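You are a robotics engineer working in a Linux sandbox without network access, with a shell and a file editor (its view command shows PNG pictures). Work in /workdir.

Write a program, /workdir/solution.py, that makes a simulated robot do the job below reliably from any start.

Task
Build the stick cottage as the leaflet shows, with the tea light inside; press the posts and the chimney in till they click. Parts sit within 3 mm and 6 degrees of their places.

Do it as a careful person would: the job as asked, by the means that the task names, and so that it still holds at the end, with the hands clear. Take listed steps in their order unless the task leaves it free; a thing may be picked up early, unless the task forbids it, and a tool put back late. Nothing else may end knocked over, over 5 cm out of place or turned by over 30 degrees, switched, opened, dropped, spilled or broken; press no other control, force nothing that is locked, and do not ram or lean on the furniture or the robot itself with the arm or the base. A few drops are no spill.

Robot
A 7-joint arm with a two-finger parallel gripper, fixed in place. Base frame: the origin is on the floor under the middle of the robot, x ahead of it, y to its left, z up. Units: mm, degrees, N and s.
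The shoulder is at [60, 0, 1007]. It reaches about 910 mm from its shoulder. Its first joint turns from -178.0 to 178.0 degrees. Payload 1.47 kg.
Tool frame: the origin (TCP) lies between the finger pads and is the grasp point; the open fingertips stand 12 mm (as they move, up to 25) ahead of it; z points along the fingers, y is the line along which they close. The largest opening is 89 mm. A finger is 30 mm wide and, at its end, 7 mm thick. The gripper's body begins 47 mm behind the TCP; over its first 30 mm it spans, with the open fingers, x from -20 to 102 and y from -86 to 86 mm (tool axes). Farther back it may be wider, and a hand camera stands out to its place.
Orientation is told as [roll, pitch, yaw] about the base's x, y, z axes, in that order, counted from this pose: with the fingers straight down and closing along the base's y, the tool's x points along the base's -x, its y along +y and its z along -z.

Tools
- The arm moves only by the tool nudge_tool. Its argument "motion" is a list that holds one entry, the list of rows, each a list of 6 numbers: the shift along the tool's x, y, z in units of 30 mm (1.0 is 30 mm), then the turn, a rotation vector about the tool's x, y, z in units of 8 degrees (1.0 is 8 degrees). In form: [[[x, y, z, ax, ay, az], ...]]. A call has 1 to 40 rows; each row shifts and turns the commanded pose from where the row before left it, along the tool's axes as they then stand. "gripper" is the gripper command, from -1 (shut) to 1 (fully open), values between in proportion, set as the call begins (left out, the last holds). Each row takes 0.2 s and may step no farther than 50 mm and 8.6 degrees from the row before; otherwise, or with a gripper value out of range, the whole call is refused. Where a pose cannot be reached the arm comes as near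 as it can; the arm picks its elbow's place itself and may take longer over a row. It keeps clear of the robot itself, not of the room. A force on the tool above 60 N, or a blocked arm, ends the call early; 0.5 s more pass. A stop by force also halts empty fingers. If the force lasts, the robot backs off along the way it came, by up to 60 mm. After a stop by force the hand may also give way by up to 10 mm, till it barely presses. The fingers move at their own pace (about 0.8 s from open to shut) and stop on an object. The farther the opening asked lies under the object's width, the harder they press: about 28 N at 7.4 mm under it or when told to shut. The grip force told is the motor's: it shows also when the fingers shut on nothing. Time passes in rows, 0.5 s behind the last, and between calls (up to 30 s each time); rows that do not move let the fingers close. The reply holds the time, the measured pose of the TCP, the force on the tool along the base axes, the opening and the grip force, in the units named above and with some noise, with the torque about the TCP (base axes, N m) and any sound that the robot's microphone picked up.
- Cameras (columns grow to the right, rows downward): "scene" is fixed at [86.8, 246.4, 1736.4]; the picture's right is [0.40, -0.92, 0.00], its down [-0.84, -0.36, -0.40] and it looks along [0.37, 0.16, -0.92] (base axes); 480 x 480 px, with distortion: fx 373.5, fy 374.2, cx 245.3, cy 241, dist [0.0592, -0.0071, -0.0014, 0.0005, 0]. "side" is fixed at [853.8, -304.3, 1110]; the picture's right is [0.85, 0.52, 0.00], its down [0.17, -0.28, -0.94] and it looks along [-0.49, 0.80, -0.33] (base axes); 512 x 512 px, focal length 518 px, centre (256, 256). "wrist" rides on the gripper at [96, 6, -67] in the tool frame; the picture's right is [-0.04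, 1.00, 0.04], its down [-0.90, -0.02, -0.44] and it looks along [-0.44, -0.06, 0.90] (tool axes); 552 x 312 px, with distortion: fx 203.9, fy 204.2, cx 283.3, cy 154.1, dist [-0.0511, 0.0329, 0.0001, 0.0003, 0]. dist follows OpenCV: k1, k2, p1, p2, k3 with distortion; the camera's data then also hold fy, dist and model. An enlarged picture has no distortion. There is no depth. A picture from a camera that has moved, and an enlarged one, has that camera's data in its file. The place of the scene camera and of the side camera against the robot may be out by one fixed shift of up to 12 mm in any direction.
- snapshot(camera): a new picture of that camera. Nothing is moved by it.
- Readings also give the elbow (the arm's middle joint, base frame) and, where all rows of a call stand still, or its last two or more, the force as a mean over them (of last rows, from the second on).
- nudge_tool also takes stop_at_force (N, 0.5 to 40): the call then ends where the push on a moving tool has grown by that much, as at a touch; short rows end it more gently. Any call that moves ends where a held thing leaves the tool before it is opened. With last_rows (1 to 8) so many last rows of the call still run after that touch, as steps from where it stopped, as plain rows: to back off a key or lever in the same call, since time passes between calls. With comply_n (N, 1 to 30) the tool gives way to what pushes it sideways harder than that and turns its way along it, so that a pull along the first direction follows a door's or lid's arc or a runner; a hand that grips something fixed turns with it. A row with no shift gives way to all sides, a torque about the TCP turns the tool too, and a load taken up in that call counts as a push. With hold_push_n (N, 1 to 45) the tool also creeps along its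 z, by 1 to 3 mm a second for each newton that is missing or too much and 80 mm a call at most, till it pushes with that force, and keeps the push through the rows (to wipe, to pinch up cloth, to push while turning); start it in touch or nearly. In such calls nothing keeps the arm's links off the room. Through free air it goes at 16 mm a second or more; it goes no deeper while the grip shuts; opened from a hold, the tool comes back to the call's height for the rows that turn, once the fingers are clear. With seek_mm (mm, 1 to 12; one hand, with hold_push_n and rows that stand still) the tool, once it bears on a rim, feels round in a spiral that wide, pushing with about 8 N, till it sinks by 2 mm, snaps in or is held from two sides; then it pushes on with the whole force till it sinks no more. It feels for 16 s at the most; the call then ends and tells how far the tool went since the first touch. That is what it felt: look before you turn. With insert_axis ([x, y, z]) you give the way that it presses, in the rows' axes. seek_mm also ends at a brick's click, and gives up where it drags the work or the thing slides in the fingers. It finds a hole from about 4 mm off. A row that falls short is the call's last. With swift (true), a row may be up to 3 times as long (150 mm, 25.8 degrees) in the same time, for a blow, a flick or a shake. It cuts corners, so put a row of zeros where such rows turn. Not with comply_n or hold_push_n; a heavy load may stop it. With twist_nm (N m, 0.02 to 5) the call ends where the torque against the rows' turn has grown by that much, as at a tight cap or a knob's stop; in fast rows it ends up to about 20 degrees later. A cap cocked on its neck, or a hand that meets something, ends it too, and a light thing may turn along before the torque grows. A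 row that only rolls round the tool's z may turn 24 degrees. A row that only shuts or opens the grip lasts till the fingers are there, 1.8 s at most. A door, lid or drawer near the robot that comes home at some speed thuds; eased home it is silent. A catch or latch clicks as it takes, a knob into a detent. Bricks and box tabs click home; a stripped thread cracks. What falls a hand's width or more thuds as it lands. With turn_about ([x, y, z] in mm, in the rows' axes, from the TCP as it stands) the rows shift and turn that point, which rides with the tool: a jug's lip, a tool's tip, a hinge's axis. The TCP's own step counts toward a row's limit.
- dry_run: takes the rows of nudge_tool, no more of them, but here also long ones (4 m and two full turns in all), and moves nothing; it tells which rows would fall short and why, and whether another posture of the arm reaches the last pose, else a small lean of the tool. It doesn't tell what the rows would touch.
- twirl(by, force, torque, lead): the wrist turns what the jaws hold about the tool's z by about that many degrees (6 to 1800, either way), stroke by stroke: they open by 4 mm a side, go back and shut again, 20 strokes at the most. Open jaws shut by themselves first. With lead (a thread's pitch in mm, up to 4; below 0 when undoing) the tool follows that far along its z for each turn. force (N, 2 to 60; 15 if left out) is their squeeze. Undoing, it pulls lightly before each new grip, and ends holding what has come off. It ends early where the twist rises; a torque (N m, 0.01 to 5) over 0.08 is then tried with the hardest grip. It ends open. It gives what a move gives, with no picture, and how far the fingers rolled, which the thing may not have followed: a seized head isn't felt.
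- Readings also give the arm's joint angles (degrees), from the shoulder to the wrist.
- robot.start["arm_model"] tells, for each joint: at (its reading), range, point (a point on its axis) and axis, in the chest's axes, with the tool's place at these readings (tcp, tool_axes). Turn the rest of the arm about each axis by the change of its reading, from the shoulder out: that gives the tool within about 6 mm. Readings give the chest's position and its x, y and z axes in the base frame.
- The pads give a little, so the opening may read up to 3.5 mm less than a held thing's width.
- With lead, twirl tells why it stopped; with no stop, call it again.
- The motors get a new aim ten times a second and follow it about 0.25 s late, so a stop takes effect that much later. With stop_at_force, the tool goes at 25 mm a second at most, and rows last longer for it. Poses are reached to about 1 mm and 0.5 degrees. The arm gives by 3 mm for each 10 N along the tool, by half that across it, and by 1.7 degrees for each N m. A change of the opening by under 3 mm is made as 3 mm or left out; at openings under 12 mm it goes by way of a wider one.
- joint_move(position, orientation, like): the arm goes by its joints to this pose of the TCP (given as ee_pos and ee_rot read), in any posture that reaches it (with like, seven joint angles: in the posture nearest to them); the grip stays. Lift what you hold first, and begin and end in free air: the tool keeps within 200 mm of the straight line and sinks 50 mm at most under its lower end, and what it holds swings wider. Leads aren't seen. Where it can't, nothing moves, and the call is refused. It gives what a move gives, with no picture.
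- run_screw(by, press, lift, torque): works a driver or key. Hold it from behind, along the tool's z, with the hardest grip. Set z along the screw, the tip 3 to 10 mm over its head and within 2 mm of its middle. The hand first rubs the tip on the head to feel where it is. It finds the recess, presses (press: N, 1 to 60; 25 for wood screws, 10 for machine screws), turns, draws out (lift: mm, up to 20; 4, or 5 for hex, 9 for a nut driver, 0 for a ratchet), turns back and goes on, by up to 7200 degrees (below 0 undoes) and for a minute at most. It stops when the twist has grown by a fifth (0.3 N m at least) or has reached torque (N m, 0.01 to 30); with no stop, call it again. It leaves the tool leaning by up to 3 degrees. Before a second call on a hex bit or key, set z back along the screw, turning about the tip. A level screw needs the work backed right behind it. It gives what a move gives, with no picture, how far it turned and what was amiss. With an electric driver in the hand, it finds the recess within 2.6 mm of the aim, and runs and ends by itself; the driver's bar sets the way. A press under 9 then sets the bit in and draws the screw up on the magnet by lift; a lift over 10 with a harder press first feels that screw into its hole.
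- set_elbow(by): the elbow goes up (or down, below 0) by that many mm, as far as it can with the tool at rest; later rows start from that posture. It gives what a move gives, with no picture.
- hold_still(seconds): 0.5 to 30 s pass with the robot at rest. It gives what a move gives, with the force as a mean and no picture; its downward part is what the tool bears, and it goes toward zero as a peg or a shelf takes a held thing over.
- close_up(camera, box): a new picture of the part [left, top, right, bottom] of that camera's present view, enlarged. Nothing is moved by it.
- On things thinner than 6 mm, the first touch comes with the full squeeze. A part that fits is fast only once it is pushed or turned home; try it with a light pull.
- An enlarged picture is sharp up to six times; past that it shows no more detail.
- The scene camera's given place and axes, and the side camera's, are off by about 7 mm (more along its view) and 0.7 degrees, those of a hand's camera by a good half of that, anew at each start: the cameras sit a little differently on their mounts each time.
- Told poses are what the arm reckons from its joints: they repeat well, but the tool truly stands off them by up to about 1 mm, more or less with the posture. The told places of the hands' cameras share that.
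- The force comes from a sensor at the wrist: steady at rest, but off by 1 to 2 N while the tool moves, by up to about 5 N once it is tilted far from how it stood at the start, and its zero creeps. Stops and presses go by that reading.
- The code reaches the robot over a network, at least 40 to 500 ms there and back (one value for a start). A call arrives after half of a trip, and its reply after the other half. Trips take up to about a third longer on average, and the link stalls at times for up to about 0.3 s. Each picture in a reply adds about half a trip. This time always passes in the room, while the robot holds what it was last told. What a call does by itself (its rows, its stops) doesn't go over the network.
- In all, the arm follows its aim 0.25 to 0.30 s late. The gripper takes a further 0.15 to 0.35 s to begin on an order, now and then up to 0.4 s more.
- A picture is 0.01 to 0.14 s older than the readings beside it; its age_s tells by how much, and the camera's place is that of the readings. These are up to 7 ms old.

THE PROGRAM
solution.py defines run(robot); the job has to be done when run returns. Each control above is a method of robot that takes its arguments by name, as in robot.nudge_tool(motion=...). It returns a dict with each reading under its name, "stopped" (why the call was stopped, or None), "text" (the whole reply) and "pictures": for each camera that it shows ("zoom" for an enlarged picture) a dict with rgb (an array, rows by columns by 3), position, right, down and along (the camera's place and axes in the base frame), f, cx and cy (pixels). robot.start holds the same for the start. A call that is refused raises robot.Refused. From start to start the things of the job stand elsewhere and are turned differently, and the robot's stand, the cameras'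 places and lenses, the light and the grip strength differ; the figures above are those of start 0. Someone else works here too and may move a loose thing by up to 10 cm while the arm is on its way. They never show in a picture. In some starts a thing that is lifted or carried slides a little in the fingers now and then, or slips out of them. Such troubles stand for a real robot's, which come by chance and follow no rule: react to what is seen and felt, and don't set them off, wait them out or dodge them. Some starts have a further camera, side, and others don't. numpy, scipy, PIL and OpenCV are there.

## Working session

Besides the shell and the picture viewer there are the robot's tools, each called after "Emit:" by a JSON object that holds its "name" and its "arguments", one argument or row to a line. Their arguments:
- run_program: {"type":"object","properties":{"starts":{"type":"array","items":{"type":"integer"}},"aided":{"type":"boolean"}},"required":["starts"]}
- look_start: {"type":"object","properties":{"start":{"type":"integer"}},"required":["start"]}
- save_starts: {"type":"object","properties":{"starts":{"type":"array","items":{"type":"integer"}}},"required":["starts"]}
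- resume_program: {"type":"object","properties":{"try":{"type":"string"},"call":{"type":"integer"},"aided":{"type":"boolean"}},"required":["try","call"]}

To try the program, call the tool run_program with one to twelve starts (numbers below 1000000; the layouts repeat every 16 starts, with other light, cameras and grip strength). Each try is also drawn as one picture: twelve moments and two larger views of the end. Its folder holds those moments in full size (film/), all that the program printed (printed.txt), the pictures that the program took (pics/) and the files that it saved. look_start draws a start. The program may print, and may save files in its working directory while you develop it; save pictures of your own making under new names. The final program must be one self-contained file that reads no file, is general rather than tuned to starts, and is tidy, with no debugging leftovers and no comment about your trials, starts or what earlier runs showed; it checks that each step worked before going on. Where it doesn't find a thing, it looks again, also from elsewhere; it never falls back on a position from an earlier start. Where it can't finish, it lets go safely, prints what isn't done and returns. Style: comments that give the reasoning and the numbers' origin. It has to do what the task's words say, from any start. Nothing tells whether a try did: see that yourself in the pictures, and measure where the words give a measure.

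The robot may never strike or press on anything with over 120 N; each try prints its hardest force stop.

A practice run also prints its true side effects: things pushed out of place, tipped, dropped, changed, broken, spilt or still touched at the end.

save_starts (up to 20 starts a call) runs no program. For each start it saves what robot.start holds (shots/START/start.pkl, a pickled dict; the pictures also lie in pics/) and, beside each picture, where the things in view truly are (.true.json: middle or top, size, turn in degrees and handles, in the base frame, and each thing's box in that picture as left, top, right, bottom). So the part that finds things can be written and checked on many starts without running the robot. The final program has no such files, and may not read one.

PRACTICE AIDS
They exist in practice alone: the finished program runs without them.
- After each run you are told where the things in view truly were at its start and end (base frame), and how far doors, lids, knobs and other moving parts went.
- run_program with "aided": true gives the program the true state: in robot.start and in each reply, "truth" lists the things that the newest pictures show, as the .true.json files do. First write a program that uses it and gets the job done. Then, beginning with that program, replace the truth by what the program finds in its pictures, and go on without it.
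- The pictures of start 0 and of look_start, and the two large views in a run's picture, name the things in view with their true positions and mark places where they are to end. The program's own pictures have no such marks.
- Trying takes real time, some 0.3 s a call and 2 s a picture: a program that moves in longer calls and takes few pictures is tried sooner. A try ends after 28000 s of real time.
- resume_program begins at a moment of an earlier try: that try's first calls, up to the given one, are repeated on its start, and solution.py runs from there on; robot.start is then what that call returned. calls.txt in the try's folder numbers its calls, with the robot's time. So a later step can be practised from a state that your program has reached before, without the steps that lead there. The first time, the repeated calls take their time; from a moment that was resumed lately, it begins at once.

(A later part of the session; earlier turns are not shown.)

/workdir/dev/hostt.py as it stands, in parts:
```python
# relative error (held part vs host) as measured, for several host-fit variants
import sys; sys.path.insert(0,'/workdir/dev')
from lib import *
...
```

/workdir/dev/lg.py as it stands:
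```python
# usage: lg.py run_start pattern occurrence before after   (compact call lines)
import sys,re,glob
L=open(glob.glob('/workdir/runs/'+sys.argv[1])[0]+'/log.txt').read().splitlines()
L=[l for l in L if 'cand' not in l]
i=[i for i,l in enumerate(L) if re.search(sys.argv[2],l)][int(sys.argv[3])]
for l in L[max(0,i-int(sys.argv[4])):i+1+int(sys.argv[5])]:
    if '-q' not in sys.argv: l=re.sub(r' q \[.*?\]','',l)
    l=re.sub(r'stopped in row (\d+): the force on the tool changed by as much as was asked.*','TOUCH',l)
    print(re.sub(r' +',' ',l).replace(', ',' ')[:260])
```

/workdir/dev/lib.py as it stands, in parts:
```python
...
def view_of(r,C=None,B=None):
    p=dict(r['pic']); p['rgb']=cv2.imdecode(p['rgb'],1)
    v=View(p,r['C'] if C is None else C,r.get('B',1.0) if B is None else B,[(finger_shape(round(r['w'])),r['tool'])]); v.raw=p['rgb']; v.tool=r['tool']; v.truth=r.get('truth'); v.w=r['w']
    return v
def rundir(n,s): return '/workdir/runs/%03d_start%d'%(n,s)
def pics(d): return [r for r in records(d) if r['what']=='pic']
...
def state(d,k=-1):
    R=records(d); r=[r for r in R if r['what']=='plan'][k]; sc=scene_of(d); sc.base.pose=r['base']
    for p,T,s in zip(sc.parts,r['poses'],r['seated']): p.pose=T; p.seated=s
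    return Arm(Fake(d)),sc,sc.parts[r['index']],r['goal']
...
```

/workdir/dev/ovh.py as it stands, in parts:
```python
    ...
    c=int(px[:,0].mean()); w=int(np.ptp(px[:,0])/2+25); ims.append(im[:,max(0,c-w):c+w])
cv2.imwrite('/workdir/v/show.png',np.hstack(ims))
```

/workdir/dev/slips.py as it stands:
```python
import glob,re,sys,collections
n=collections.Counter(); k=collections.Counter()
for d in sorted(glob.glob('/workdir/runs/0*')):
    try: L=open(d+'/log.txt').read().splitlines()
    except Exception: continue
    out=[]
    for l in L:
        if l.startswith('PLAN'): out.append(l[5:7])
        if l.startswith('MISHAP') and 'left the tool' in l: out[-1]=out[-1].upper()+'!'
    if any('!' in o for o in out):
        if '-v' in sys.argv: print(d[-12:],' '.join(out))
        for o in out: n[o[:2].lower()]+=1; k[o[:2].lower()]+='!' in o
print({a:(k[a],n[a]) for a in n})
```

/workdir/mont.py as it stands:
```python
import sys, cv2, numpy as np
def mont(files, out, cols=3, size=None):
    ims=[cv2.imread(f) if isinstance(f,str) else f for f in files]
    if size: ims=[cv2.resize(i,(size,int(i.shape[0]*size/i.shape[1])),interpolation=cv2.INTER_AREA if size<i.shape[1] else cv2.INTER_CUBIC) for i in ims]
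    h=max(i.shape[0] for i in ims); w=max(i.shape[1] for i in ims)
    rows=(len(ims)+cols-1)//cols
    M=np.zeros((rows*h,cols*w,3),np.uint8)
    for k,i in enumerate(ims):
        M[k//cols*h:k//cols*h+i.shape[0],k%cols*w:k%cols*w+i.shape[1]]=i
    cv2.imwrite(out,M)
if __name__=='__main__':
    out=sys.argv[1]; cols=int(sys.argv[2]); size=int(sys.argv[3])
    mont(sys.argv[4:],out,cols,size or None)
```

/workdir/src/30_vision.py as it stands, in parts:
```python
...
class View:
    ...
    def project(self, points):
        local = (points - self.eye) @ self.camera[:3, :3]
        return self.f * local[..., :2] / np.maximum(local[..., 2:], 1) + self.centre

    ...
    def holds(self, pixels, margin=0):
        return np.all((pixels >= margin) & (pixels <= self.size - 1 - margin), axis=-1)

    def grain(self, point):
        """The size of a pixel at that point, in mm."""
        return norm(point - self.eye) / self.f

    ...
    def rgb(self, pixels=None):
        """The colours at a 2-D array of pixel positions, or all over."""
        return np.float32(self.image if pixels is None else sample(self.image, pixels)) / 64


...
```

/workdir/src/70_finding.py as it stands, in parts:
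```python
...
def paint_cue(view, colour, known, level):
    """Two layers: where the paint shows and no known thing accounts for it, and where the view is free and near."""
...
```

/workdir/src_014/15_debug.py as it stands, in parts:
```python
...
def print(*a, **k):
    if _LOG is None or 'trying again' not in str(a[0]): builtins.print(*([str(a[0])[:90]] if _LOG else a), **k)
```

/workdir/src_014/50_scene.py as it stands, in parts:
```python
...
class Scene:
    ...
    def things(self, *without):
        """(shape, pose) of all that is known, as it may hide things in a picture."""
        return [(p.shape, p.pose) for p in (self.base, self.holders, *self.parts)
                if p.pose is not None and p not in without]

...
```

Emit:
{"name": "run_program", "arguments": {
  "starts": [98,101,104,106,107,108,99,100,102,103,105,109],
  "aided": true
}}

```text
start 98: the program ran to its end; ended at 667 s after 495 calls; force stops 0; side effects: none; picture: runs/015_start98/film.png
truly, at the start (base frame, mm): plain wall panel middle [170.0, 608.0, 780.0], turned -36.0 degrees; window panel middle [56.0, 692.0, 780.0], turned -36.0 degrees; window panel middle [109.0, 525.0, 780.0], turned -36.0 degrees; door panel middle [-5.0, 608.0, 780.0], turned -36.0 degrees; battery tea light middle [313.0, 158.0, 752.0], turned -173.0 degrees; stick roof middle [600.0, 316.0, 776.0], turned 169.0 degrees; picket fence middle [480.0, 122.0, 765.0], turned 131.0 degrees; picket fence middle [535.0, 191.0, 765.0], turned 160.0 degrees; grooved post middle [75.0, 415.0, 794.0], turned -36.0 degrees; grooved post middle [7.0, 455.0, 792.0], turned 140.0 degrees; grooved post middle [-19.0, 484.0, 794.0], turned 144.0 degrees; grooved post middle [-67.0,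 518.0, 794.0], turned -36.0 degrees; chimney middle [407.0, 92.0, 750.0], turned -121.0 degrees
truly, at the end (base frame, mm): plain wall panel middle [322.0, 496.0, 795.0], turned -36.0 degrees; window panel middle [242.0, 484.0, 795.0], turned -126.0 degrees; window panel middle [333.0, 417.0, 795.0], turned -126.0 degrees; door panel middle [254.0, 405.0, 795.0], turned -37.0 degrees; battery tea light middle [288.0, 451.0, 769.0], turned -175.0 degrees; stick roof middle [287.0, 451.0, 871.0], turned 144.0 degrees; picket fence middle [181.0, 388.0, 769.0], turned -36.0 degrees; picket fence middle [260.0, 329.0, 769.0], turned -36.0 degrees; grooved post middle [276.0, 529.0, 797.0], turned -36.0 degrees; grooved post middle [367.0, 462.0, 797.0], turned 143.0 degrees; grooved post middle [209.0, 438.0, 797.0], turned 144.0 degrees; grooved post middle [300.0, 371.0, 797.0], turned -126.0 degrees; chimney middle [287.0, 451.0, 912.0], turned -175.0 degrees; cottage kit board middle [261.0, 413.0, 748.0], turned -36.0 degrees; garden baseboard middle [272.0, 429.0, 750.0], turned -36.0 degrees
The cottage is built.

start 101: the program ran to its end; ended at 600 s after 466 calls; force stops 0; side effects: none; picture: runs/015_start101/film.png
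truly, at the start (base frame, mm): plain wall panel middle [537.0, 536.0, 773.0], turned -57.0 degrees; window panel middle [459.0, 657.0, 773.0], turned -57.0 degrees; window panel middle [448.0, 478.0, 773.0], turned -57.0 degrees; door panel middle [370.0, 600.0, 773.0], turned -57.0 degrees; battery tea light middle [586.0, 159.0, 753.0], turned 66.0 degrees; stick roof middle [704.0, 158.0, 769.0], turned -179.0 degrees; picket fence middle [672.0, -7.0, 758.0], turned 123.0 degrees; picket fence middle [764.0, 35.0, 758.0], turned 124.0 degrees; grooved post middle [376.0, 386.0, 787.0], turned -57.0 degrees; grooved post middle [344.0, 436.0, 787.0], turned 123.0 degrees; grooved post middle [311.0, 486.0, 787.0], turned -57.0 degrees; grooved post middle [267.0, 514.0, 785.0], turned 113.0 degrees; chimney middle [844.0, -31.0, 735.0], turned -99.0 degrees; cottage kit board middle [553.0, 316.0, 740.0], turned -57.0 degrees; garden baseboard middle [569.0, 327.0, 743.0], turned -57.0 degrees
truly, at the end (base frame, mm): plain wall panel middle [642.0, 373.0, 788.0], turned -57.0 degrees; window panel middle [561.0, 389.0, 788.0], turned -147.0 degrees; window panel middle [624.0, 293.0, 788.0], turned -147.0 degrees; door panel middle [544.0, 310.0, 788.0], turned -57.0 degrees; battery tea light middle [592.0, 341.0, 761.0], turned 59.0 degrees; stick roof middle [591.0, 342.0, 866.0], turned 123.0 degrees; picket fence middle [468.0, 320.0, 761.0], turned 122.0 degrees; picket fence middle [523.0, 236.0, 761.0], turned -57.0 degrees; grooved post middle [610.0, 421.0, 790.0], turned -57.0 degrees; grooved post middle [672.0, 324.0, 790.0], turned 122.0 degrees; grooved post middle [513.0, 359.0, 790.0], turned -56.0 degrees; grooved post middle [575.0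, 261.0, 790.0], turned 33.0 degrees; chimney middle [591.0, 342.0, 908.0], turned 57.0 degrees; cottage kit board middle [553.0, 316.0, 740.0], turned -57.0 degrees; garden baseboard middle [570.0, 327.0, 743.0], turned -57.0 degrees; leaflet middle [810.0, 508.0, 857.0], turned -62.0 degrees
The cottage is built.

start 104: the program ran to its end; ended at 655 s after 493 calls; force stops 0; side effects: none; picture: runs/015_start104/film.png
truly, at the start (base frame, mm): plain wall panel middle [433.0, 545.0, 781.0], turned -55.0 degrees; window panel middle [352.0, 661.0, 781.0], turned -55.0 degrees; window panel middle [348.0, 485.0, 781.0], turned -55.0 degrees; door panel middle [247.0, 584.0, 781.0], turned -11.0 degrees; battery tea light middle [615.0, -55.0, 761.0], turned -34.0 degrees; stick roof middle [618.0, 184.0, 778.0], turned -48.0 degrees; picket fence middle [586.0, -3.0, 766.0], turned 125.0 degrees; picket fence middle [655.0, 36.0, 766.0], turned 119.0 degrees; grooved post middle [281.0, 391.0, 795.0], turned -55.0 degrees; grooved post middle [247.0, 439.0, 795.0], turned -55.0 degrees; grooved post middle [213.0, 487.0, 795.0], turned 125.0 degrees; grooved post middle [180.0, 535.0, 795.0], turned 125.0 degrees; chimney middle [678.0, 98.0, 752.0], turned -140.0 degrees; cottage kit board middle [457.0, 330.0, 749.0], turned -55.0 degrees; garden baseboard middle [472.0, 340.0, 751.0], turned -55.0 degrees
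truly, at the end (base frame, mm): plain wall panel middle [541.0, 388.0, 796.0], turned -55.0 degrees; window panel middle [462.0, 403.0, 796.0], turned 35.0 degrees; window panel middle [528.0, 309.0, 796.0], turned -145.0 degrees; door panel middle [449.0, 323.0, 796.0], turned -55.0 degrees; battery tea light middle [495.0, 356.0, 770.0], turned -28.0 degrees; stick roof middle [495.0, 355.0, 872.0], turned -55.0 degrees; picket fence middle [374.0, 331.0, 770.0], turned -55.0 degrees; picket fence middle [430.0, 249.0, 770.0], turned 125.0 degrees; grooved post middle [509.0, 435.0, 798.0], turned -55.0 degrees; grooved post middle [574.0, 342.0, 798.0], turned -55.0 degrees; grooved post middle [416.0, 369.0, 798.0], turned 125.0 degrees; grooved post middle [481.0, 276.0, 798.0], turned 125.0 degrees; chimney middle [495.0, 355.0, 914.0], turned 135.0 degrees; cottage kit board middle [457.0, 330.0, 749.0], turned -55.0 degrees; garden baseboard middle [473.0, 340.0, 751.0], turned -55.0 degrees; leaflet middle [721.0, 467.0, 859.0], turned -55.0 degrees
The cottage is built.

start 106: the simulator could not run this start; take another

start 107: the program ran to its end; ended at 392 s after 329 calls; force stops 0; side effects: none; picture: runs/015_start107/film.png
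truly, at the start (base frame, mm): plain wall panel middle [439.0, 629.0, 776.0], turned -48.0 degrees; window panel middle [344.0, 734.0, 776.0], turned -48.0 degrees; window panel middle [362.0, 559.0, 776.0], turned -48.0 degrees; door panel middle [280.0, 657.0, 776.0], turned -24.0 degrees; battery tea light middle [453.0, 211.0, 753.0], turned 159.0 degrees; stick roof middle [685.0, 301.0, 773.0], turned 115.0 degrees; picket fence middle [657.0, 129.0, 761.0], turned 149.0 degrees; picket fence middle [739.0, 170.0, 761.0], turned 133.0 degrees; grooved post middle [306.0, 459.0, 790.0], turned -48.0 degrees; grooved post middle [267.0, 502.0, 790.0], turned -48.0 degrees; grooved post middle [228.0, 546.0, 790.0], turned -48.0 degrees; grooved post middle [189.0, 589.0, 790.0], turned -48.0 degrees; chimney middle [536.0, 184.0, 747.0], turned 31.0 degrees
truly, at the end (base frame, mm): plain wall panel middle [564.0, 487.0, 792.0], turned -48.0 degrees; window panel middle [340.0, 736.0, 787.0], turned -48.0 degrees; window panel middle [560.0, 407.0, 792.0], turned -138.0 degrees; door panel middle [280.0, 657.0, 776.0], turned -24.0 degrees; battery tea light middle [522.0, 450.0, 765.0], turned -98.0 degrees; stick roof middle [685.0, 301.0, 773.0], turned 115.0 degrees; picket fence middle [657.0, 129.0, 761.0], turned 149.0 degrees; picket fence middle [739.0, 170.0, 761.0], turned 133.0 degrees; grooved post middle [526.0, 529.0, 793.0], turned -48.0 degrees; grooved post middle [602.0, 445.0, 793.0], turned -48.0 degrees; grooved post middle [442.0, 453.0, 793.0], turned -48.0 degrees; grooved post middle [518.0, 369.0, 793.0], turned -47.0 degrees; chimney middle [536.0, 184.0, 747.0], turned 31.0 degrees; garden baseboard middle [502.0, 432.0,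 747.0], turned -48.0 degrees; leaflet middle [691.0, 662.0, 857.0], turned -52.0 degrees; cottage kit board middle [488.0, 419.0, 744.0], turned -48.0 degrees
Stopped: there is no way to take the window panel as it lies. Not done: step 5 (window pan

start 108: the program ran to its end; ended at 845 s after 573 calls; force stops 0; side effects: none; picture: runs/015_start108/film.png
truly, at the start (base frame, mm): plain wall panel middle [203.0, 613.0, 780.0], turned -41.0 degrees; window panel middle [96.0, 706.0, 780.0], turned -41.0 degrees; window panel middle [135.0, 535.0, 780.0], turned -41.0 degrees; door panel middle [11.0, 635.0, 780.0], turned -122.0 degrees; battery tea light middle [416.0, 156.0, 761.0], turned -58.0 degrees; stick roof middle [501.0, 322.0, 777.0], turned 132.0 degrees; picket fence middle [484.0, 123.0, 765.0], turned 139.0 degrees; picket fence middle [546.0, 177.0, 765.0], turned 134.0 degrees; grooved post middle [110.0, 410.0, 792.0], turned -38.0 degrees; grooved post middle [23.0, 458.0, 792.0], turned -41.0 degrees; grooved post middle [5.0, 504.0, 794.0], turned 139.0 degrees; grooved post middle [-40.0, 542.0, 794.0], turned 139.0 degrees; chimney middle [224.0, 286.0, 751.0], turned 177.0 degrees; garden baseboard middle [291.0, 426.0, 751.0], turned -41.0 degrees; cottage kit board middle [279.0, 412.0, 748.0], turned -41.0 degrees; leaflet middle [481.0, 649.0, 865.0], turned -38.0 degrees
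truly, at the end (base frame, mm): plain wall panel middle [345.0, 490.0, 795.0], turned -41.0 degrees; window panel middle [265.0, 484.0, 795.0], turned -131.0 degrees; window panel middle [351.0, 410.0, 795.0], turned -131.0 degrees; door panel middle [272.0, 404.0, 795.0], turned 139.0 degrees; battery tea light middle [309.0, 447.0, 769.0], turned -55.0 degrees; stick roof middle [308.0, 446.0, 871.0], turned 140.0 degrees; picket fence middle [198.0, 393.0, 769.0], turned 139.0 degrees; picket fence middle [271.0, 329.0, 769.0], turned 140.0 degrees; grooved post middle [302.0, 527.0, 797.0], turned -131.0 degrees; grooved post middle [388.0, 453.0, 797.0], turned -41.0 degrees; grooved post middle [228.0, 441.0, 797.0], turned 140.0 degrees; grooved post middle [314.0, 367.0, 797.0], turned 139.0 degrees; chimney middle [308.0, 446.0, 912.0], turned 149.0 degrees; cottage kit board middle [279.0, 412.0, 748.0], turned -41.0 degrees; garden baseboard middle [291.0, 427.0, 751.0], turned -41.0 degrees
The cottage is built.

start 99: the program ran to its end; ended at 726 s after 481 calls; force stops 0; side effects: none; picture: runs/015_start99/film.png
truly, at the start (base frame, mm): plain wall panel middle [677.0, 13.0, 772.0], turned -103.0 degrees; window panel middle [708.0, 153.0, 772.0], turned -103.0 degrees; window panel middle [575.0, 36.0, 772.0], turned -103.0 degrees; door panel middle [590.0, 184.0, 772.0], turned 69.0 degrees; battery tea light middle [335.0, -408.0, 752.0], turned 8.0 degrees; stick roof middle [591.0, -469.0, 768.0], turned -98.0 degrees; picket fence middle [386.0, -477.0, 757.0], turned 80.0 degrees; picket fence middle [453.0, -486.0, 757.0], turned 76.0 degrees; grooved post middle [458.0, 0.0, 784.0], turned 62.0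 degrees; grooved post middle [473.0, 81.0, 786.0], turned -103.0 degrees; grooved post middle [486.0, 139.0, 786.0], turned -103.0 degrees; grooved post middle [499.0, 196.0, 786.0], turned -12.0 degrees; chimney middle [329.0, -482.0, 742.0], turned 180.0 degrees; garden baseboard middle [551.0, -154.0, 742.0], turned -103.0 degrees; cottage kit board middle [533.0, -149.0, 740.0], turned -103.0 degrees
truly, at the end (base frame, mm): plain wall panel middle [634.0, -173.0, 787.0], turned -103.0 degrees; window panel middle [591.0, -104.0, 787.0], turned 167.0 degrees; window panel middle [565.0, -216.0, 787.0], turned 167.0 degrees; door panel middle [522.0, -147.0, 787.0], turned 77.0 degrees; battery tea light middle [578.0, -159.0, 760.0], turned 15.0 degrees; stick roof middle [579.0, -160.0, 864.0], turned -103.0 degrees; picket fence middle [456.0, -182.0, 760.0], turned 76.0 degrees; picket fence middle [478.0, -85.0, 760.0], turned 77.0 degrees; grooved post middle [646.0, -117.0, 789.0], turned 77.0 degrees; grooved post middle [621.0, -228.0, 789.0], turned -103.0 degrees; grooved post middle [535.0, -91.0, 789.0], turned -103.0 degrees; grooved post middle [509.0, -203.0, 789.0], turned -13.0 degrees; chimney middle [579.0, -160.0, 905.0], turned -94.0 degrees; cottage kit board middle [533.0, -150.0, 740.0], turned -103.0 degrees; garden baseboard middle [552.0, -154.0, 742.0], turned -103.0 degrees; leaflet middle [857.0, -185.0, 850.0], turned -91.0 degrees
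The cottage is built.

start 100: the program ran to its end; ended at 660 s after 537 calls; force stops 0; side effects: none; picture: runs/015_start100/film.png
truly, at the start (base frame, mm): plain wall panel middle [344.0, 689.0, 769.0], turned -40.0 degrees; window panel middle [236.0, 780.0, 769.0], turned -40.0 degrees; window panel middle [278.0, 610.0, 769.0], turned -40.0 degrees; door panel middle [191.0, 683.0, 769.0], turned 58.0 degrees; battery tea light middle [514.0, 335.0, 750.0], turned -27.0 degrees; stick roof middle [607.0, 396.0, 765.0], turned -131.0 degrees; picket fence middle [631.0, 205.0, 754.0], turned 140.0 degrees; picket fence middle [690.0, 297.0, 754.0], turned 143.0 degrees; grooved post middle [238.0, 503.0, 783.0], turned -40.0 degrees; grooved post middle [193.0, 540.0, 783.0], turned 141.0 degrees; grooved post middle [122.0, 579.0, 781.0], turned 132.0 degrees; grooved post middle [104.0, 615.0, 783.0], turned -40.0 degrees; chimney middle [686.0, 192.0, 740.0], turned -101.0 degrees; cottage kit board middle [422.0, 490.0, 737.0], turned -40.0 degrees; garden baseboard middle [434.0, 504.0, 740.0], turned -40.0 degrees
truly, at the end (base frame, mm): plain wall panel middle [487.0, 567.0, 784.0], turned -40.0 degrees; window panel middle [236.0, 780.0, 769.0], turned -40.0 degrees; window panel middle [494.0, 488.0, 784.0], turned -129.0 degrees; door panel middle [191.0, 683.0, 769.0], turned 58.0 degrees; battery tea light middle [450.0, 524.0, 758.0], turned -28.0 degrees; stick roof middle [607.0, 396.0, 765.0], turned -131.0 degrees; picket fence middle [631.0, 205.0, 754.0], turned 140.0 degrees; picket fence middle [690.0, 297.0, 754.0], turned 143.0 degrees; grooved post middle [443.0, 604.0, 786.0], turned -40.0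 degrees; grooved post middle [530.0, 532.0, 786.0], turned 140.0 degrees; grooved post middle [371.0, 517.0, 786.0], turned 140.0 degrees; grooved post middle [458.0, 445.0, 786.0], turned -40.0 degrees; chimney middle [686.0, 192.0, 740.0], turned -101.0 degrees; garden baseboard middle [434.0, 504.0, 740.0], turned -40.0 degrees; cottage kit board middle [422.0, 490.0, 737.0], turned -40.0 degrees; leaflet middle [552.0, 766.0, 859.0], turned -37.0 degrees
Stopped: there is no way to take the window panel as it lies. Not done: step 5 (window pan

start 102: the program ran to its end; ended at 776 s after 477 calls; force stops 0; side effects: none; picture: runs/015_start102/film.png
truly, at the start (base frame, mm): plain wall panel middle [345.0, 664.0, 767.0], turned -40.0 degrees; window panel middle [236.0, 756.0, 767.0], turned -40.0 degrees; window panel middle [277.0, 584.0, 767.0], turned -40.0 degrees; door panel middle [168.0, 676.0, 767.0], turned -40.0 degrees; battery tea light middle [528.0, 150.0, 743.0], turned -121.0 degrees; stick roof middle [623.0, 349.0, 763.0], turned 64.0 degrees; picket fence middle [607.0, 171.0, 752.0], turned 147.0 degrees; picket fence middle [694.0, 242.0, 752.0], turned 140.0 degrees; grooved post middle [213.0, 457.0, 779.0], turned 123.0 degrees; grooved post middle [190.0, 514.0, 781.0], turned -40.0 degrees; grooved post middle [138.0, 531.0, 779.0], turned 147.0 degrees; grooved post middle [109.0, 570.0, 779.0], turned 144.0 degrees; chimney middle [705.0, 157.0, 737.0], turned 61.0 degrees; cottage kit board middle [423.0, 460.0, 735.0], turned -40.0 degrees; garden baseboard middle [435.0, 474.0, 737.0], turned -40.0 degrees
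truly, at the end (base frame, mm): plain wall panel middle [490.0, 539.0, 782.0], turned -40.0 degrees; window panel middle [409.0, 532.0, 782.0], turned -130.0 degrees; window panel middle [497.0, 458.0, 782.0], turned -130.0 degrees; door panel middle [416.0, 451.0, 782.0], turned -40.0 degrees; battery tea light middle [453.0, 495.0, 756.0], turned -25.0 degrees; stick roof middle [453.0, 495.0, 859.0], turned 140.0 degrees; picket fence middle [341.0, 440.0, 755.0], turned 140.0 degrees; picket fence middle [418.0, 375.0, 755.0], turned -40.0 degrees; grooved post middle [446.0, 576.0, 784.0], turned 50.0 degrees; grooved post middle [534.0, 502.0, 784.0], turned -40.0 degrees; grooved post middle [372.0, 488.0, 784.0], turned 140.0 degrees; grooved post middle [460.0, 414.0, 784.0], turned 139.0 degrees; chimney middle [453.0, 495.0, 901.0], turned -152.0 degrees; cottage kit board middle [423.0, 460.0, 735.0], turned -40.0 degrees; garden baseboard middle [436.0, 474.0, 737.0], turned -40.0 degrees
The cottage is built.

start 103: the simulator could not run this start; take another

start 105: the program ran to its end; ended at 644 s after 477 calls; force stops 0; side effects: none; picture: runs/015_start105/film.png
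truly, at the start (base frame, mm): plain wall panel middle [404.0, 646.0, 770.0], turned -46.0 degrees; window panel middle [307.0, 748.0, 770.0], turned -46.0 degrees; window panel middle [330.0, 575.0, 770.0], turned -46.0 degrees; door panel middle [218.0, 680.0, 770.0], turned -117.0 degrees; battery tea light middle [561.0, 119.0, 750.0], turned -50.0 degrees; stick roof middle [619.0, 282.0, 766.0], turned 70.0 degrees; picket fence middle [640.0, 109.0, 755.0], turned 137.0 degrees; picket fence middle [702.0, 198.0, 755.0], turned 134.0 degrees; grooved post middle [252.0, 478.0, 782.0], turned 118.0 degrees; grooved post middle [266.0, 508.0, 782.0], turned 33.0 degrees; grooved post middle [169.0, 565.0, 782.0], turned 143.0 degrees; grooved post middle [157.0, 600.0, 784.0], turned 134.0 degrees; chimney middle [327.0, 345.0, 735.0], turned -139.0 degrees; garden baseboard middle [473.0, 452.0, 741.0], turned -46.0 degrees; cottage kit board middle [459.0, 439.0, 738.0], turned -46.0 degrees
truly, at the end (base frame, mm): plain wall panel middle [532.0, 509.0, 785.0], turned -47.0 degrees; window panel middle [452.0, 511.0, 785.0], turned -136.0 degrees; window panel middle [530.0, 430.0, 785.0], turned -136.0 degrees; door panel middle [451.0, 431.0, 785.0], turned 134.0 degrees; battery tea light middle [492.0, 470.0, 759.0], turned -46.0 degrees; stick roof middle [490.0, 471.0, 860.0], turned 134.0 degrees; picket fence middle [444.0, 357.0, 759.0], turned 133.0 degrees; picket fence middle [376.0, 428.0, 759.0], turned 134.0 degrees; grooved post middle [571.0, 468.0, 787.0], turned 44.0 degrees; grooved post middle [493.0, 550.0, 787.0], turned -46.0 degrees; grooved post middle [412.0, 472.0, 787.0], turned 134.0 degrees; grooved post middle [489.0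, 391.0, 787.0], turned 134.0 degrees; chimney middle [490.0, 471.0, 901.0], turned 142.0 degrees; cottage kit board middle [459.0, 439.0, 738.0], turned -46.0 degrees; garden baseboard middle [472.0, 452.0, 741.0], turned -46.0 degrees
The cottage is built.

start 109: the program ran to its end; ended at 727 s after 483 calls; force stops 0; side effects: none; picture: runs/015_start109/film.png
truly, at the start (base frame, mm): plain wall panel middle [450.0, 407.0, 776.0], turned -57.0 degrees; window panel middle [369.0, 531.0, 776.0], turned -57.0 degrees; window panel middle [359.0, 347.0, 776.0], turned -57.0 degrees; door panel middle [277.0, 488.0, 776.0], turned 8.0 degrees; battery tea light middle [465.0, -75.0, 755.0], turned -97.0 degrees; stick roof middle [631.0, 47.0, 772.0], turned -52.0 degrees; picket fence middle [591.0, -169.0, 760.0], turned 123.0 degrees; picket fence middle [653.0, -110.0, 760.0], turned 116.0 degrees; grooved post middle [288.0, 229.0, 788.0], turned -68.0 degrees; grooved post middle [270.0, 286.0, 788.0], turned 107.0 degrees; grooved post middle [218.0, 354.0, 790.0], turned -57.0 degrees; grooved post middle [185.0, 406.0, 790.0], turned -57.0 degrees; chimney middle [486.0, -124.0, 745.0], turned -127.0 degrees; garden baseboard middle [484.0, 193.0, 744.0], turned -57.0 degrees; cottage kit board middle [468.0, 182.0, 742.0], turned -57.0 degrees; leaflet middle [725.0, 374.0, 866.0], turned -49.0 degrees
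truly, at the end (base frame, mm): plain wall panel middle [557.0, 241.0, 791.0], turned -57.0 degrees; window panel middle [476.0, 258.0, 791.0], turned -146.0 degrees; window panel middle [541.0, 159.0, 791.0], turned -147.0 degrees; door panel middle [458.0, 176.0, 791.0], turned -57.0 degrees; battery tea light middle [508.0, 209.0, 764.0], turned -91.0 degrees; stick roof middle [509.0, 208.0, 871.0], turned -57.0 degrees; picket fence middle [437.0, 100.0, 764.0], turned 124.0 degrees; picket fence middle [380.0, 187.0, 764.0], turned 123.0 degrees; grooved post middle [525.0, 291.0, 793.0], turned -57.0 degrees; grooved post middle [590.0, 191.0, 793.0], turned 33.0 degrees; grooved post middle [426.0, 226.0, 793.0], turned -57.0 degrees; grooved post middle [491.0, 126.0, 793.0], turned -57.0 degrees; chimney middle [509.0, 208.0, 914.0], turned -65.0 degrees; cottage kit board middle [468.0, 182.0, 742.0], turned -57.0 degrees; garden baseboard middle [485.0, 193.0, 744.0], turned -57.0 degrees
The cottage is built.
```

```bash
cd /workdir && export OMP_NUM_THREADS=1 OPENBLAS_NUM_THREADS=1 && python3 dev/sm.py 15 | sed 's/stopped in row [0-9]*: the held thing left the tool[^;]*;[^;]*/SLIP/g' | cut -c1-600; python3 dev/slips.py;  python3 dev/lg.py 015_start107 'STEP window' 1 0 42 -q | cut -c1-170
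```

```text
98(L2) t667 snaps 5 BUILT creep 0.8 n13 worst 1.5 light tilt 0| chim:detour
99(L3) t724 snaps 5 BUILT creep 0.8 n13 worst 1.5 fence tilt 0| chim:detour; fenc@449:rim
100(L4) t660 snaps 4 FAIL creep 0.6 n13 worst 437.3 imney tilt 85| search 0.36; search 0.56; search 0.31; search 0.49; search 0.21; search 0.24; search 0.30; search 0.56; search 0.63
101(L5) t598 snaps 5 BUILT creep 0.7 n13 worst 1.9 imney tilt 0| fenc@431:rim
102(L6) t776 snaps 5 BUILT creep 1.1 n13 worst 1.5 light tilt 0| chim:detour
104(L8) t653 snaps 5 BUILT creep 0.7 n13 worst 1.6 panel tilt 0| post@138:SLID; chim:detour
105(L9) t643 snaps 5 BUILT creep 1.3 n13 worst 2.4 light tilt 0| 
107(L11) t392 snaps 4 FAIL creep 0.8 n13 worst 316.6 fence tilt 85| wind@302:SLIP; search 0.73
108(L12) t845 snaps 5 BUILT creep 0.7 n13 worst 1.1  roof tilt 0| post@146:'thud'}; post@146:SLIP; search 0.93; post:detour; fenc@527:rim; fenc@558:rim
109(L13) t726 snaps 5 BUILT creep 0.9 n13 worst 1.8 light tilt 0| fenc@447:rim; fenc@448:SLID; fenc@457:rim; fenc@458:SLID; fenc@466:rim
{'po': (12, 61), 'te': (0, 9), 'pl': (0, 8), 'wi': (1, 14), 'do': (0, 6), 'ro': (1, 7), 'ch': (0, 8), 'fe': (3, 15)}
STEP window panel
PLAN window panel True 49.33 slant 45.29 44.98 askew 3.00 short 0 w 2.27
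 .293 t358/371 [347.9 724.2 870.0] [3.3 45.2 -47.8] F [ 0.2 0.2 -0.4] w 19.80 q [43 67 34 48 13 53 -83] 
 pic 103
confirm [ 0.14 -0.36 0. -0.23 0.17 0.03] 0.82
 shown 1.00
 .295 t359/372 [349.1 725.5 856.2] [3.4 45.2 -47.8] F [0.1 0.3 0. ] w 19.80 q [44 68 34 47 13 53 -83] 
 .296 t362/374 [349.8 725.1 816.0] [2.8 45.0 -48.2] F [0.1 0.1 0.2] w 19.80 q [44 73 34 46 13 51 -85] 
 pic 104
confirm [ 0.31 -0.05 0.03 0.28 0.07 0.02] 0.80
 shown 0.97
 shown 0.94
 .298 t364/376 [349.6 725.0 816.0] [2.8 45.0 -48.1] F [0.2 0.2 0.2] w 3.80 q [44 73 34 46 13 51 -85] 
 .299 t368/380 [350.5 725.8 905.3] [2.8 45.0 -48.2] F [0.1 0.1 0.3] w 3.50 q [45 66 34 43 12 58 -80] 
 .300 t369/381 [351.1 725.7 906.0] [2.9 44.9 -48.2] F [ 0.6 0.4 -0.1] w 3.50 q [53 63 12 42 34 62 -86] {'out of reach approached as far as the arm can': 'row 1'}
 .302 t371/383 [358.2 710.4 932.9] [-0.2 39.2 -58.1] F [0.1 0.2 0.2] w 0.00 q [54 55 8 51 32 59 -76] stopped in row 4: the held thing left the tool; the commanded pose is
MISHAP stopped in row 4: the held thing left the tool; the commanded pose is now the measured one
 .303 t372/384 [358.2 710.5 932.8] [-0.2 39.1 -58.2] F [ 0.2 0.3 -0.1] w 0.00 q [54 55 8 51 32 59 -76] 
 .305 t377/386 [233.3 706.4 928.5] [25.2 14.5 -103.9] F [0.5 0.3 0.2] w 89.00 q [98 51 -28 58 -5 62 11] 
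 pic 105
 pic 106
 pic 107
 pic 108
 .310 t378/388 [232.7 706.2 929.2] [25.2 14.5 -103.9] F [-0.4 0.3 0.5] w 89.00 q [94 50 -20 58 -12 63 14] {'out of reach approached as far as the arm can': 'row 1'}
 .312 t383/390 [315.1 632.2 935.1] [16.3 -0.9 0.9] F [-0.1 0.2 0.1] w 89.00 q [55 33 15 82 -3 49 -112] 
 pic 109
 pic 110
 pic 111
 pic 112
 .318 t386/393 [433.9 608.3 920.9] [29.8 12.4 23.0] F [0.2 0.2 0.2] w 89.00 q [35 55 27 52 9 71 -151] 
 pic 113
 pic 114
 pic 115
 pic 116
 .323 t387/394 [434.1 608.3 921.2] [29.7 12.4 23.0] F [0.4 0.1 0.2] w 89.00 q [35 55 27 52 9 71 -151] {'out of reach approached as far as the arm can': 'row 1'}
 .325 t392/397 [430.2 624.6 931.4] [-25.2 14.4 -120.7] F [ 0.2 -0. 0. ] w 89.00 q [49 48 4 58 26 65 -20] 
 pic 117
 pic 118
 pic 119
 pic 120
searched window panel 0.73 [339.53 736.35 787.07]
Traceback (most recent call last):
 File "solution.py" line 1874 in run
```

```bash
cd /workdir && export OMP_NUM_THREADS=1 OPENBLAS_NUM_THREADS=1 && cat > dev/near.py <<'E'
# pictures that show a point: near.py run start first last x y z [count]
import sys; sys.path.insert(0,'/workdir/dev')
from lib import *
ims=[]
for a in sys.argv[1:]:
    n,s,i,j,x,y,z,k=map(int,a.split(',')); P=pics(rundir(n,s)); c=np.array([x,y,z],float); o=[]
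    for p in P[i:j+1]:
        v=view_of(p); q=v.project(c)
        if v.holds(q,5): im=np.ascontiguousarray(v.raw[...,::-1]); cv2.putText(im,str(p['n']),(5,20),0,.7,(0,0,255),2); cv2.circle(im,tuple(q.astype(int).tolist()),4,(255,0,255),1); o.append((v.grain(c)*(1+.3*(not v.holds(q,60))),p['n'],im))
    ims+=[x[2] for x in sorted(o)[:k]]
mont(ims,'/workdir/v/show.png',3)
E
python3 dev/near.py 15,107,105,120,340,736,787,3 15,100,12,62,236,780,769,3; grep 'spotted\|searched' runs/015_start100/log.txt | cut -c1-80
```

```text
spotted roof 0.79
spotted plain wall 0.83
spotted window panel 0.78
spotted window panel 0.77
spotted door panel 0.81
spotted chimney 0.88
spotted tea light 0.78
spotted post 0.85
spotted post 0.78
spotted post 0.75
spotted post 0.75
spotted fence 0.75
spotted fence 0.43
searched fence 0.36 [188.42 405.67 752.28]
searched fence 0.56 [-139.78  768.53  735.54]
searched fence 0.31 [180.93 405.11 743.85]
searched fence 0.49 [-46.93 873.1  740.5 ]
searched fence 0.21 [127.18 449.96 725.34]
searched fence 0.24 [142.22 438.62 745.8 ]
searched fence 0.30 [362.2  777.87 751.84]
searched fence 0.56 [631.45 204.13 757.68]
searched fence 0.63 [631.15 204.67 754.67]
```

View /workdir/v/show.png

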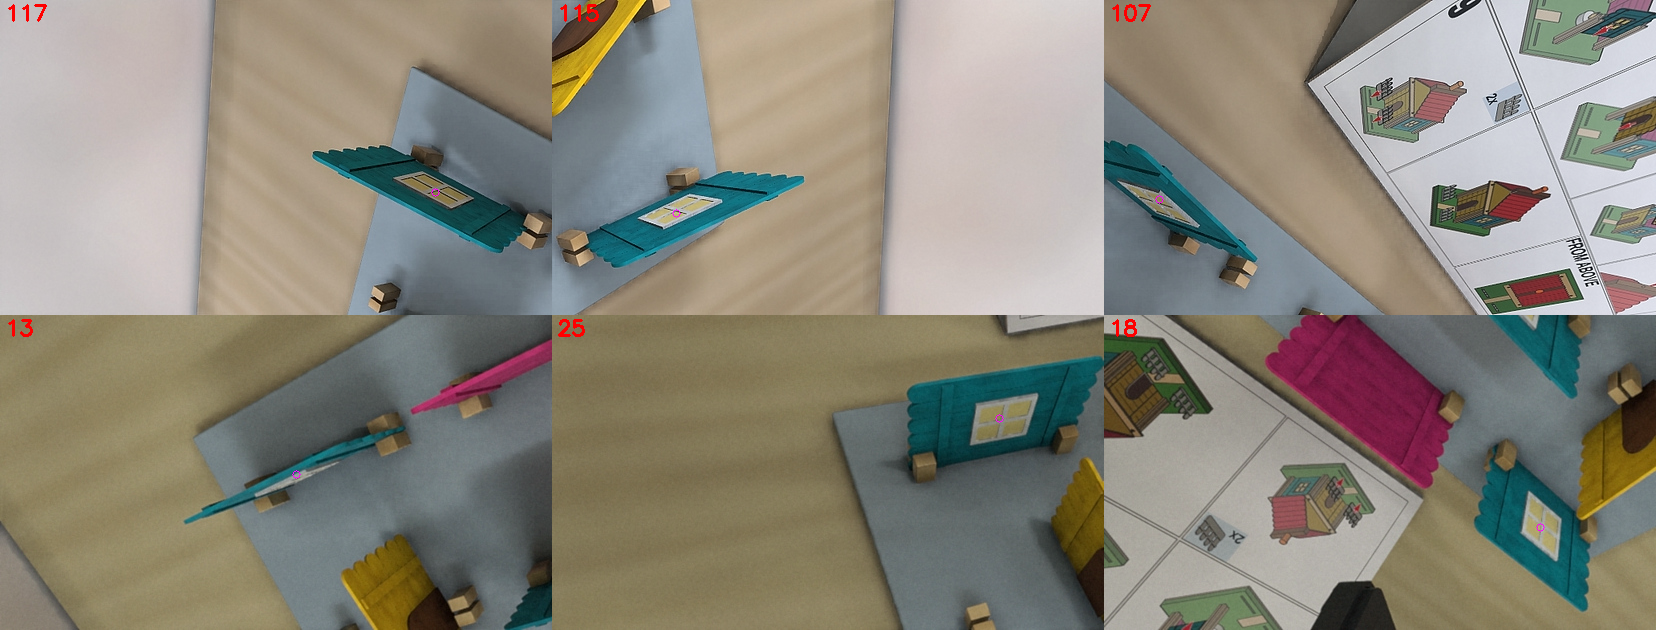

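```bash
cd /workdir && export OMP_NUM_THREADS=1 OPENBLAS_NUM_THREADS=1 && grep -B14 'spotted fence 0.43' runs/015_start100/log.txt | cut -c1-70;  grep -B5 'searched fence 0.56\|searched fence 0.63' runs/015_start100/log.txt | cut -c1-70; cat > /tmp/a.py <<'E'
import sys; sys.path.insert(0,'/workdir/dev')
from lib import *
d=rundir(15,100); P=pics(d); arm,sc,part,goal=state(d,0); f=sc.parts[-1]; ims=[]
for c,rng,k in (([631,205,754.],P[13:61],4),([-140,768,735.],P[61:95],2)):
  o=[]
  for p in rng:
    v=view_of(p); q=v.project(np.array(c))
    if v.holds(q,15):
        cue=paint_cue(v,'white',sc.things(f),sc.levels[1])[...,0]
        x,y=np.clip(q.astype(int)-(90,70),0,v.size-(180,140)); a=np.uint8(v.rgb())[y:y+140,x:x+180,::-1]; b=cue[y:y+140,x:x+180]
        o.append((v.grain(np.array(c)),p['n'],cv2.resize(np.vstack([a,np.dstack([b]*3)]),None,fx=1.5,fy=1.5)))
  ims+=[x[2] for x in sorted(o)[:k]]
mont(ims,'/workdir/v/show.png',6); print(P[30]['B'])
E
python3 /tmp/a.py
```

```text
spotted post 0.75
   cand fence [328.  25.  22.] 1 0.89 0.64
   cand fence [329.  25.  22.] 179 0.89 0.43
spotted fence 0.75
   cand fence [-279. -212.   14.] 3 0.85 0.12
   cand fence [-264. -218.   14.] 1 0.81 0.08
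   cand fence [-297. -210.   14.] 9 0.75 0.24
   cand fence [-282. -219.   -7.] 89 0.67 0.05
   cand fence [-289. -220.   -7.] 89 0.67 0.10
   cand fence [-274. -220.   -7.] 91 0.65 0.05
   cand fence [-269. -212.   17.] 166 0.87 0.16
   cand fence [-265. -219.   22.] 100 0.85 0.09
   cand fence [-265. -218.   18.] 29 0.84 0.08
   cand fence [-298. -210.   11.] 168 0.75 0.18
spotted fence 0.43
   cand fence [-340. -220.   14.] 3 0.65 0.09
   cand fence [-600. -138.   12.] 85 0.87 0.41
   cand fence [-594. -124.   17.] 66 0.84 0.34
   cand fence [-601.  -23.   16.] 68 0.83 0.33
   cand fence [-603. -143.    9.] 100 0.87 0.42
searched fence 0.56 [-139.78  768.53  735.54]
--
   cand fence [ -26. -220.   -7.] 86 0.57 0.06
   cand fence [ -34. -217.   23.] 84 0.70 0.10
   cand fence [ 320. -211.   22.] 98 0.69 0.22
   cand fence [342. -84.  27.] 12 0.69 0.46
   cand fence [343. -85.  25.] 170 0.69 0.48
searched fence 0.56 [631.45 204.13 757.68]
--
   cand fence [  97. -220.   -7.] 86 0.62 0.05
   cand fence [349. -85.  30.] 164 0.65 0.26
   cand fence [341. -84.  28.] 30 0.63 0.27
   cand fence [355. -85.  28.] 26 0.62 0.29
   cand fence [343. -84.  22.] 176 0.60 0.45
searched fence 0.63 [631.15 204.67 754.67]
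[1.02 1.   1.02]
```

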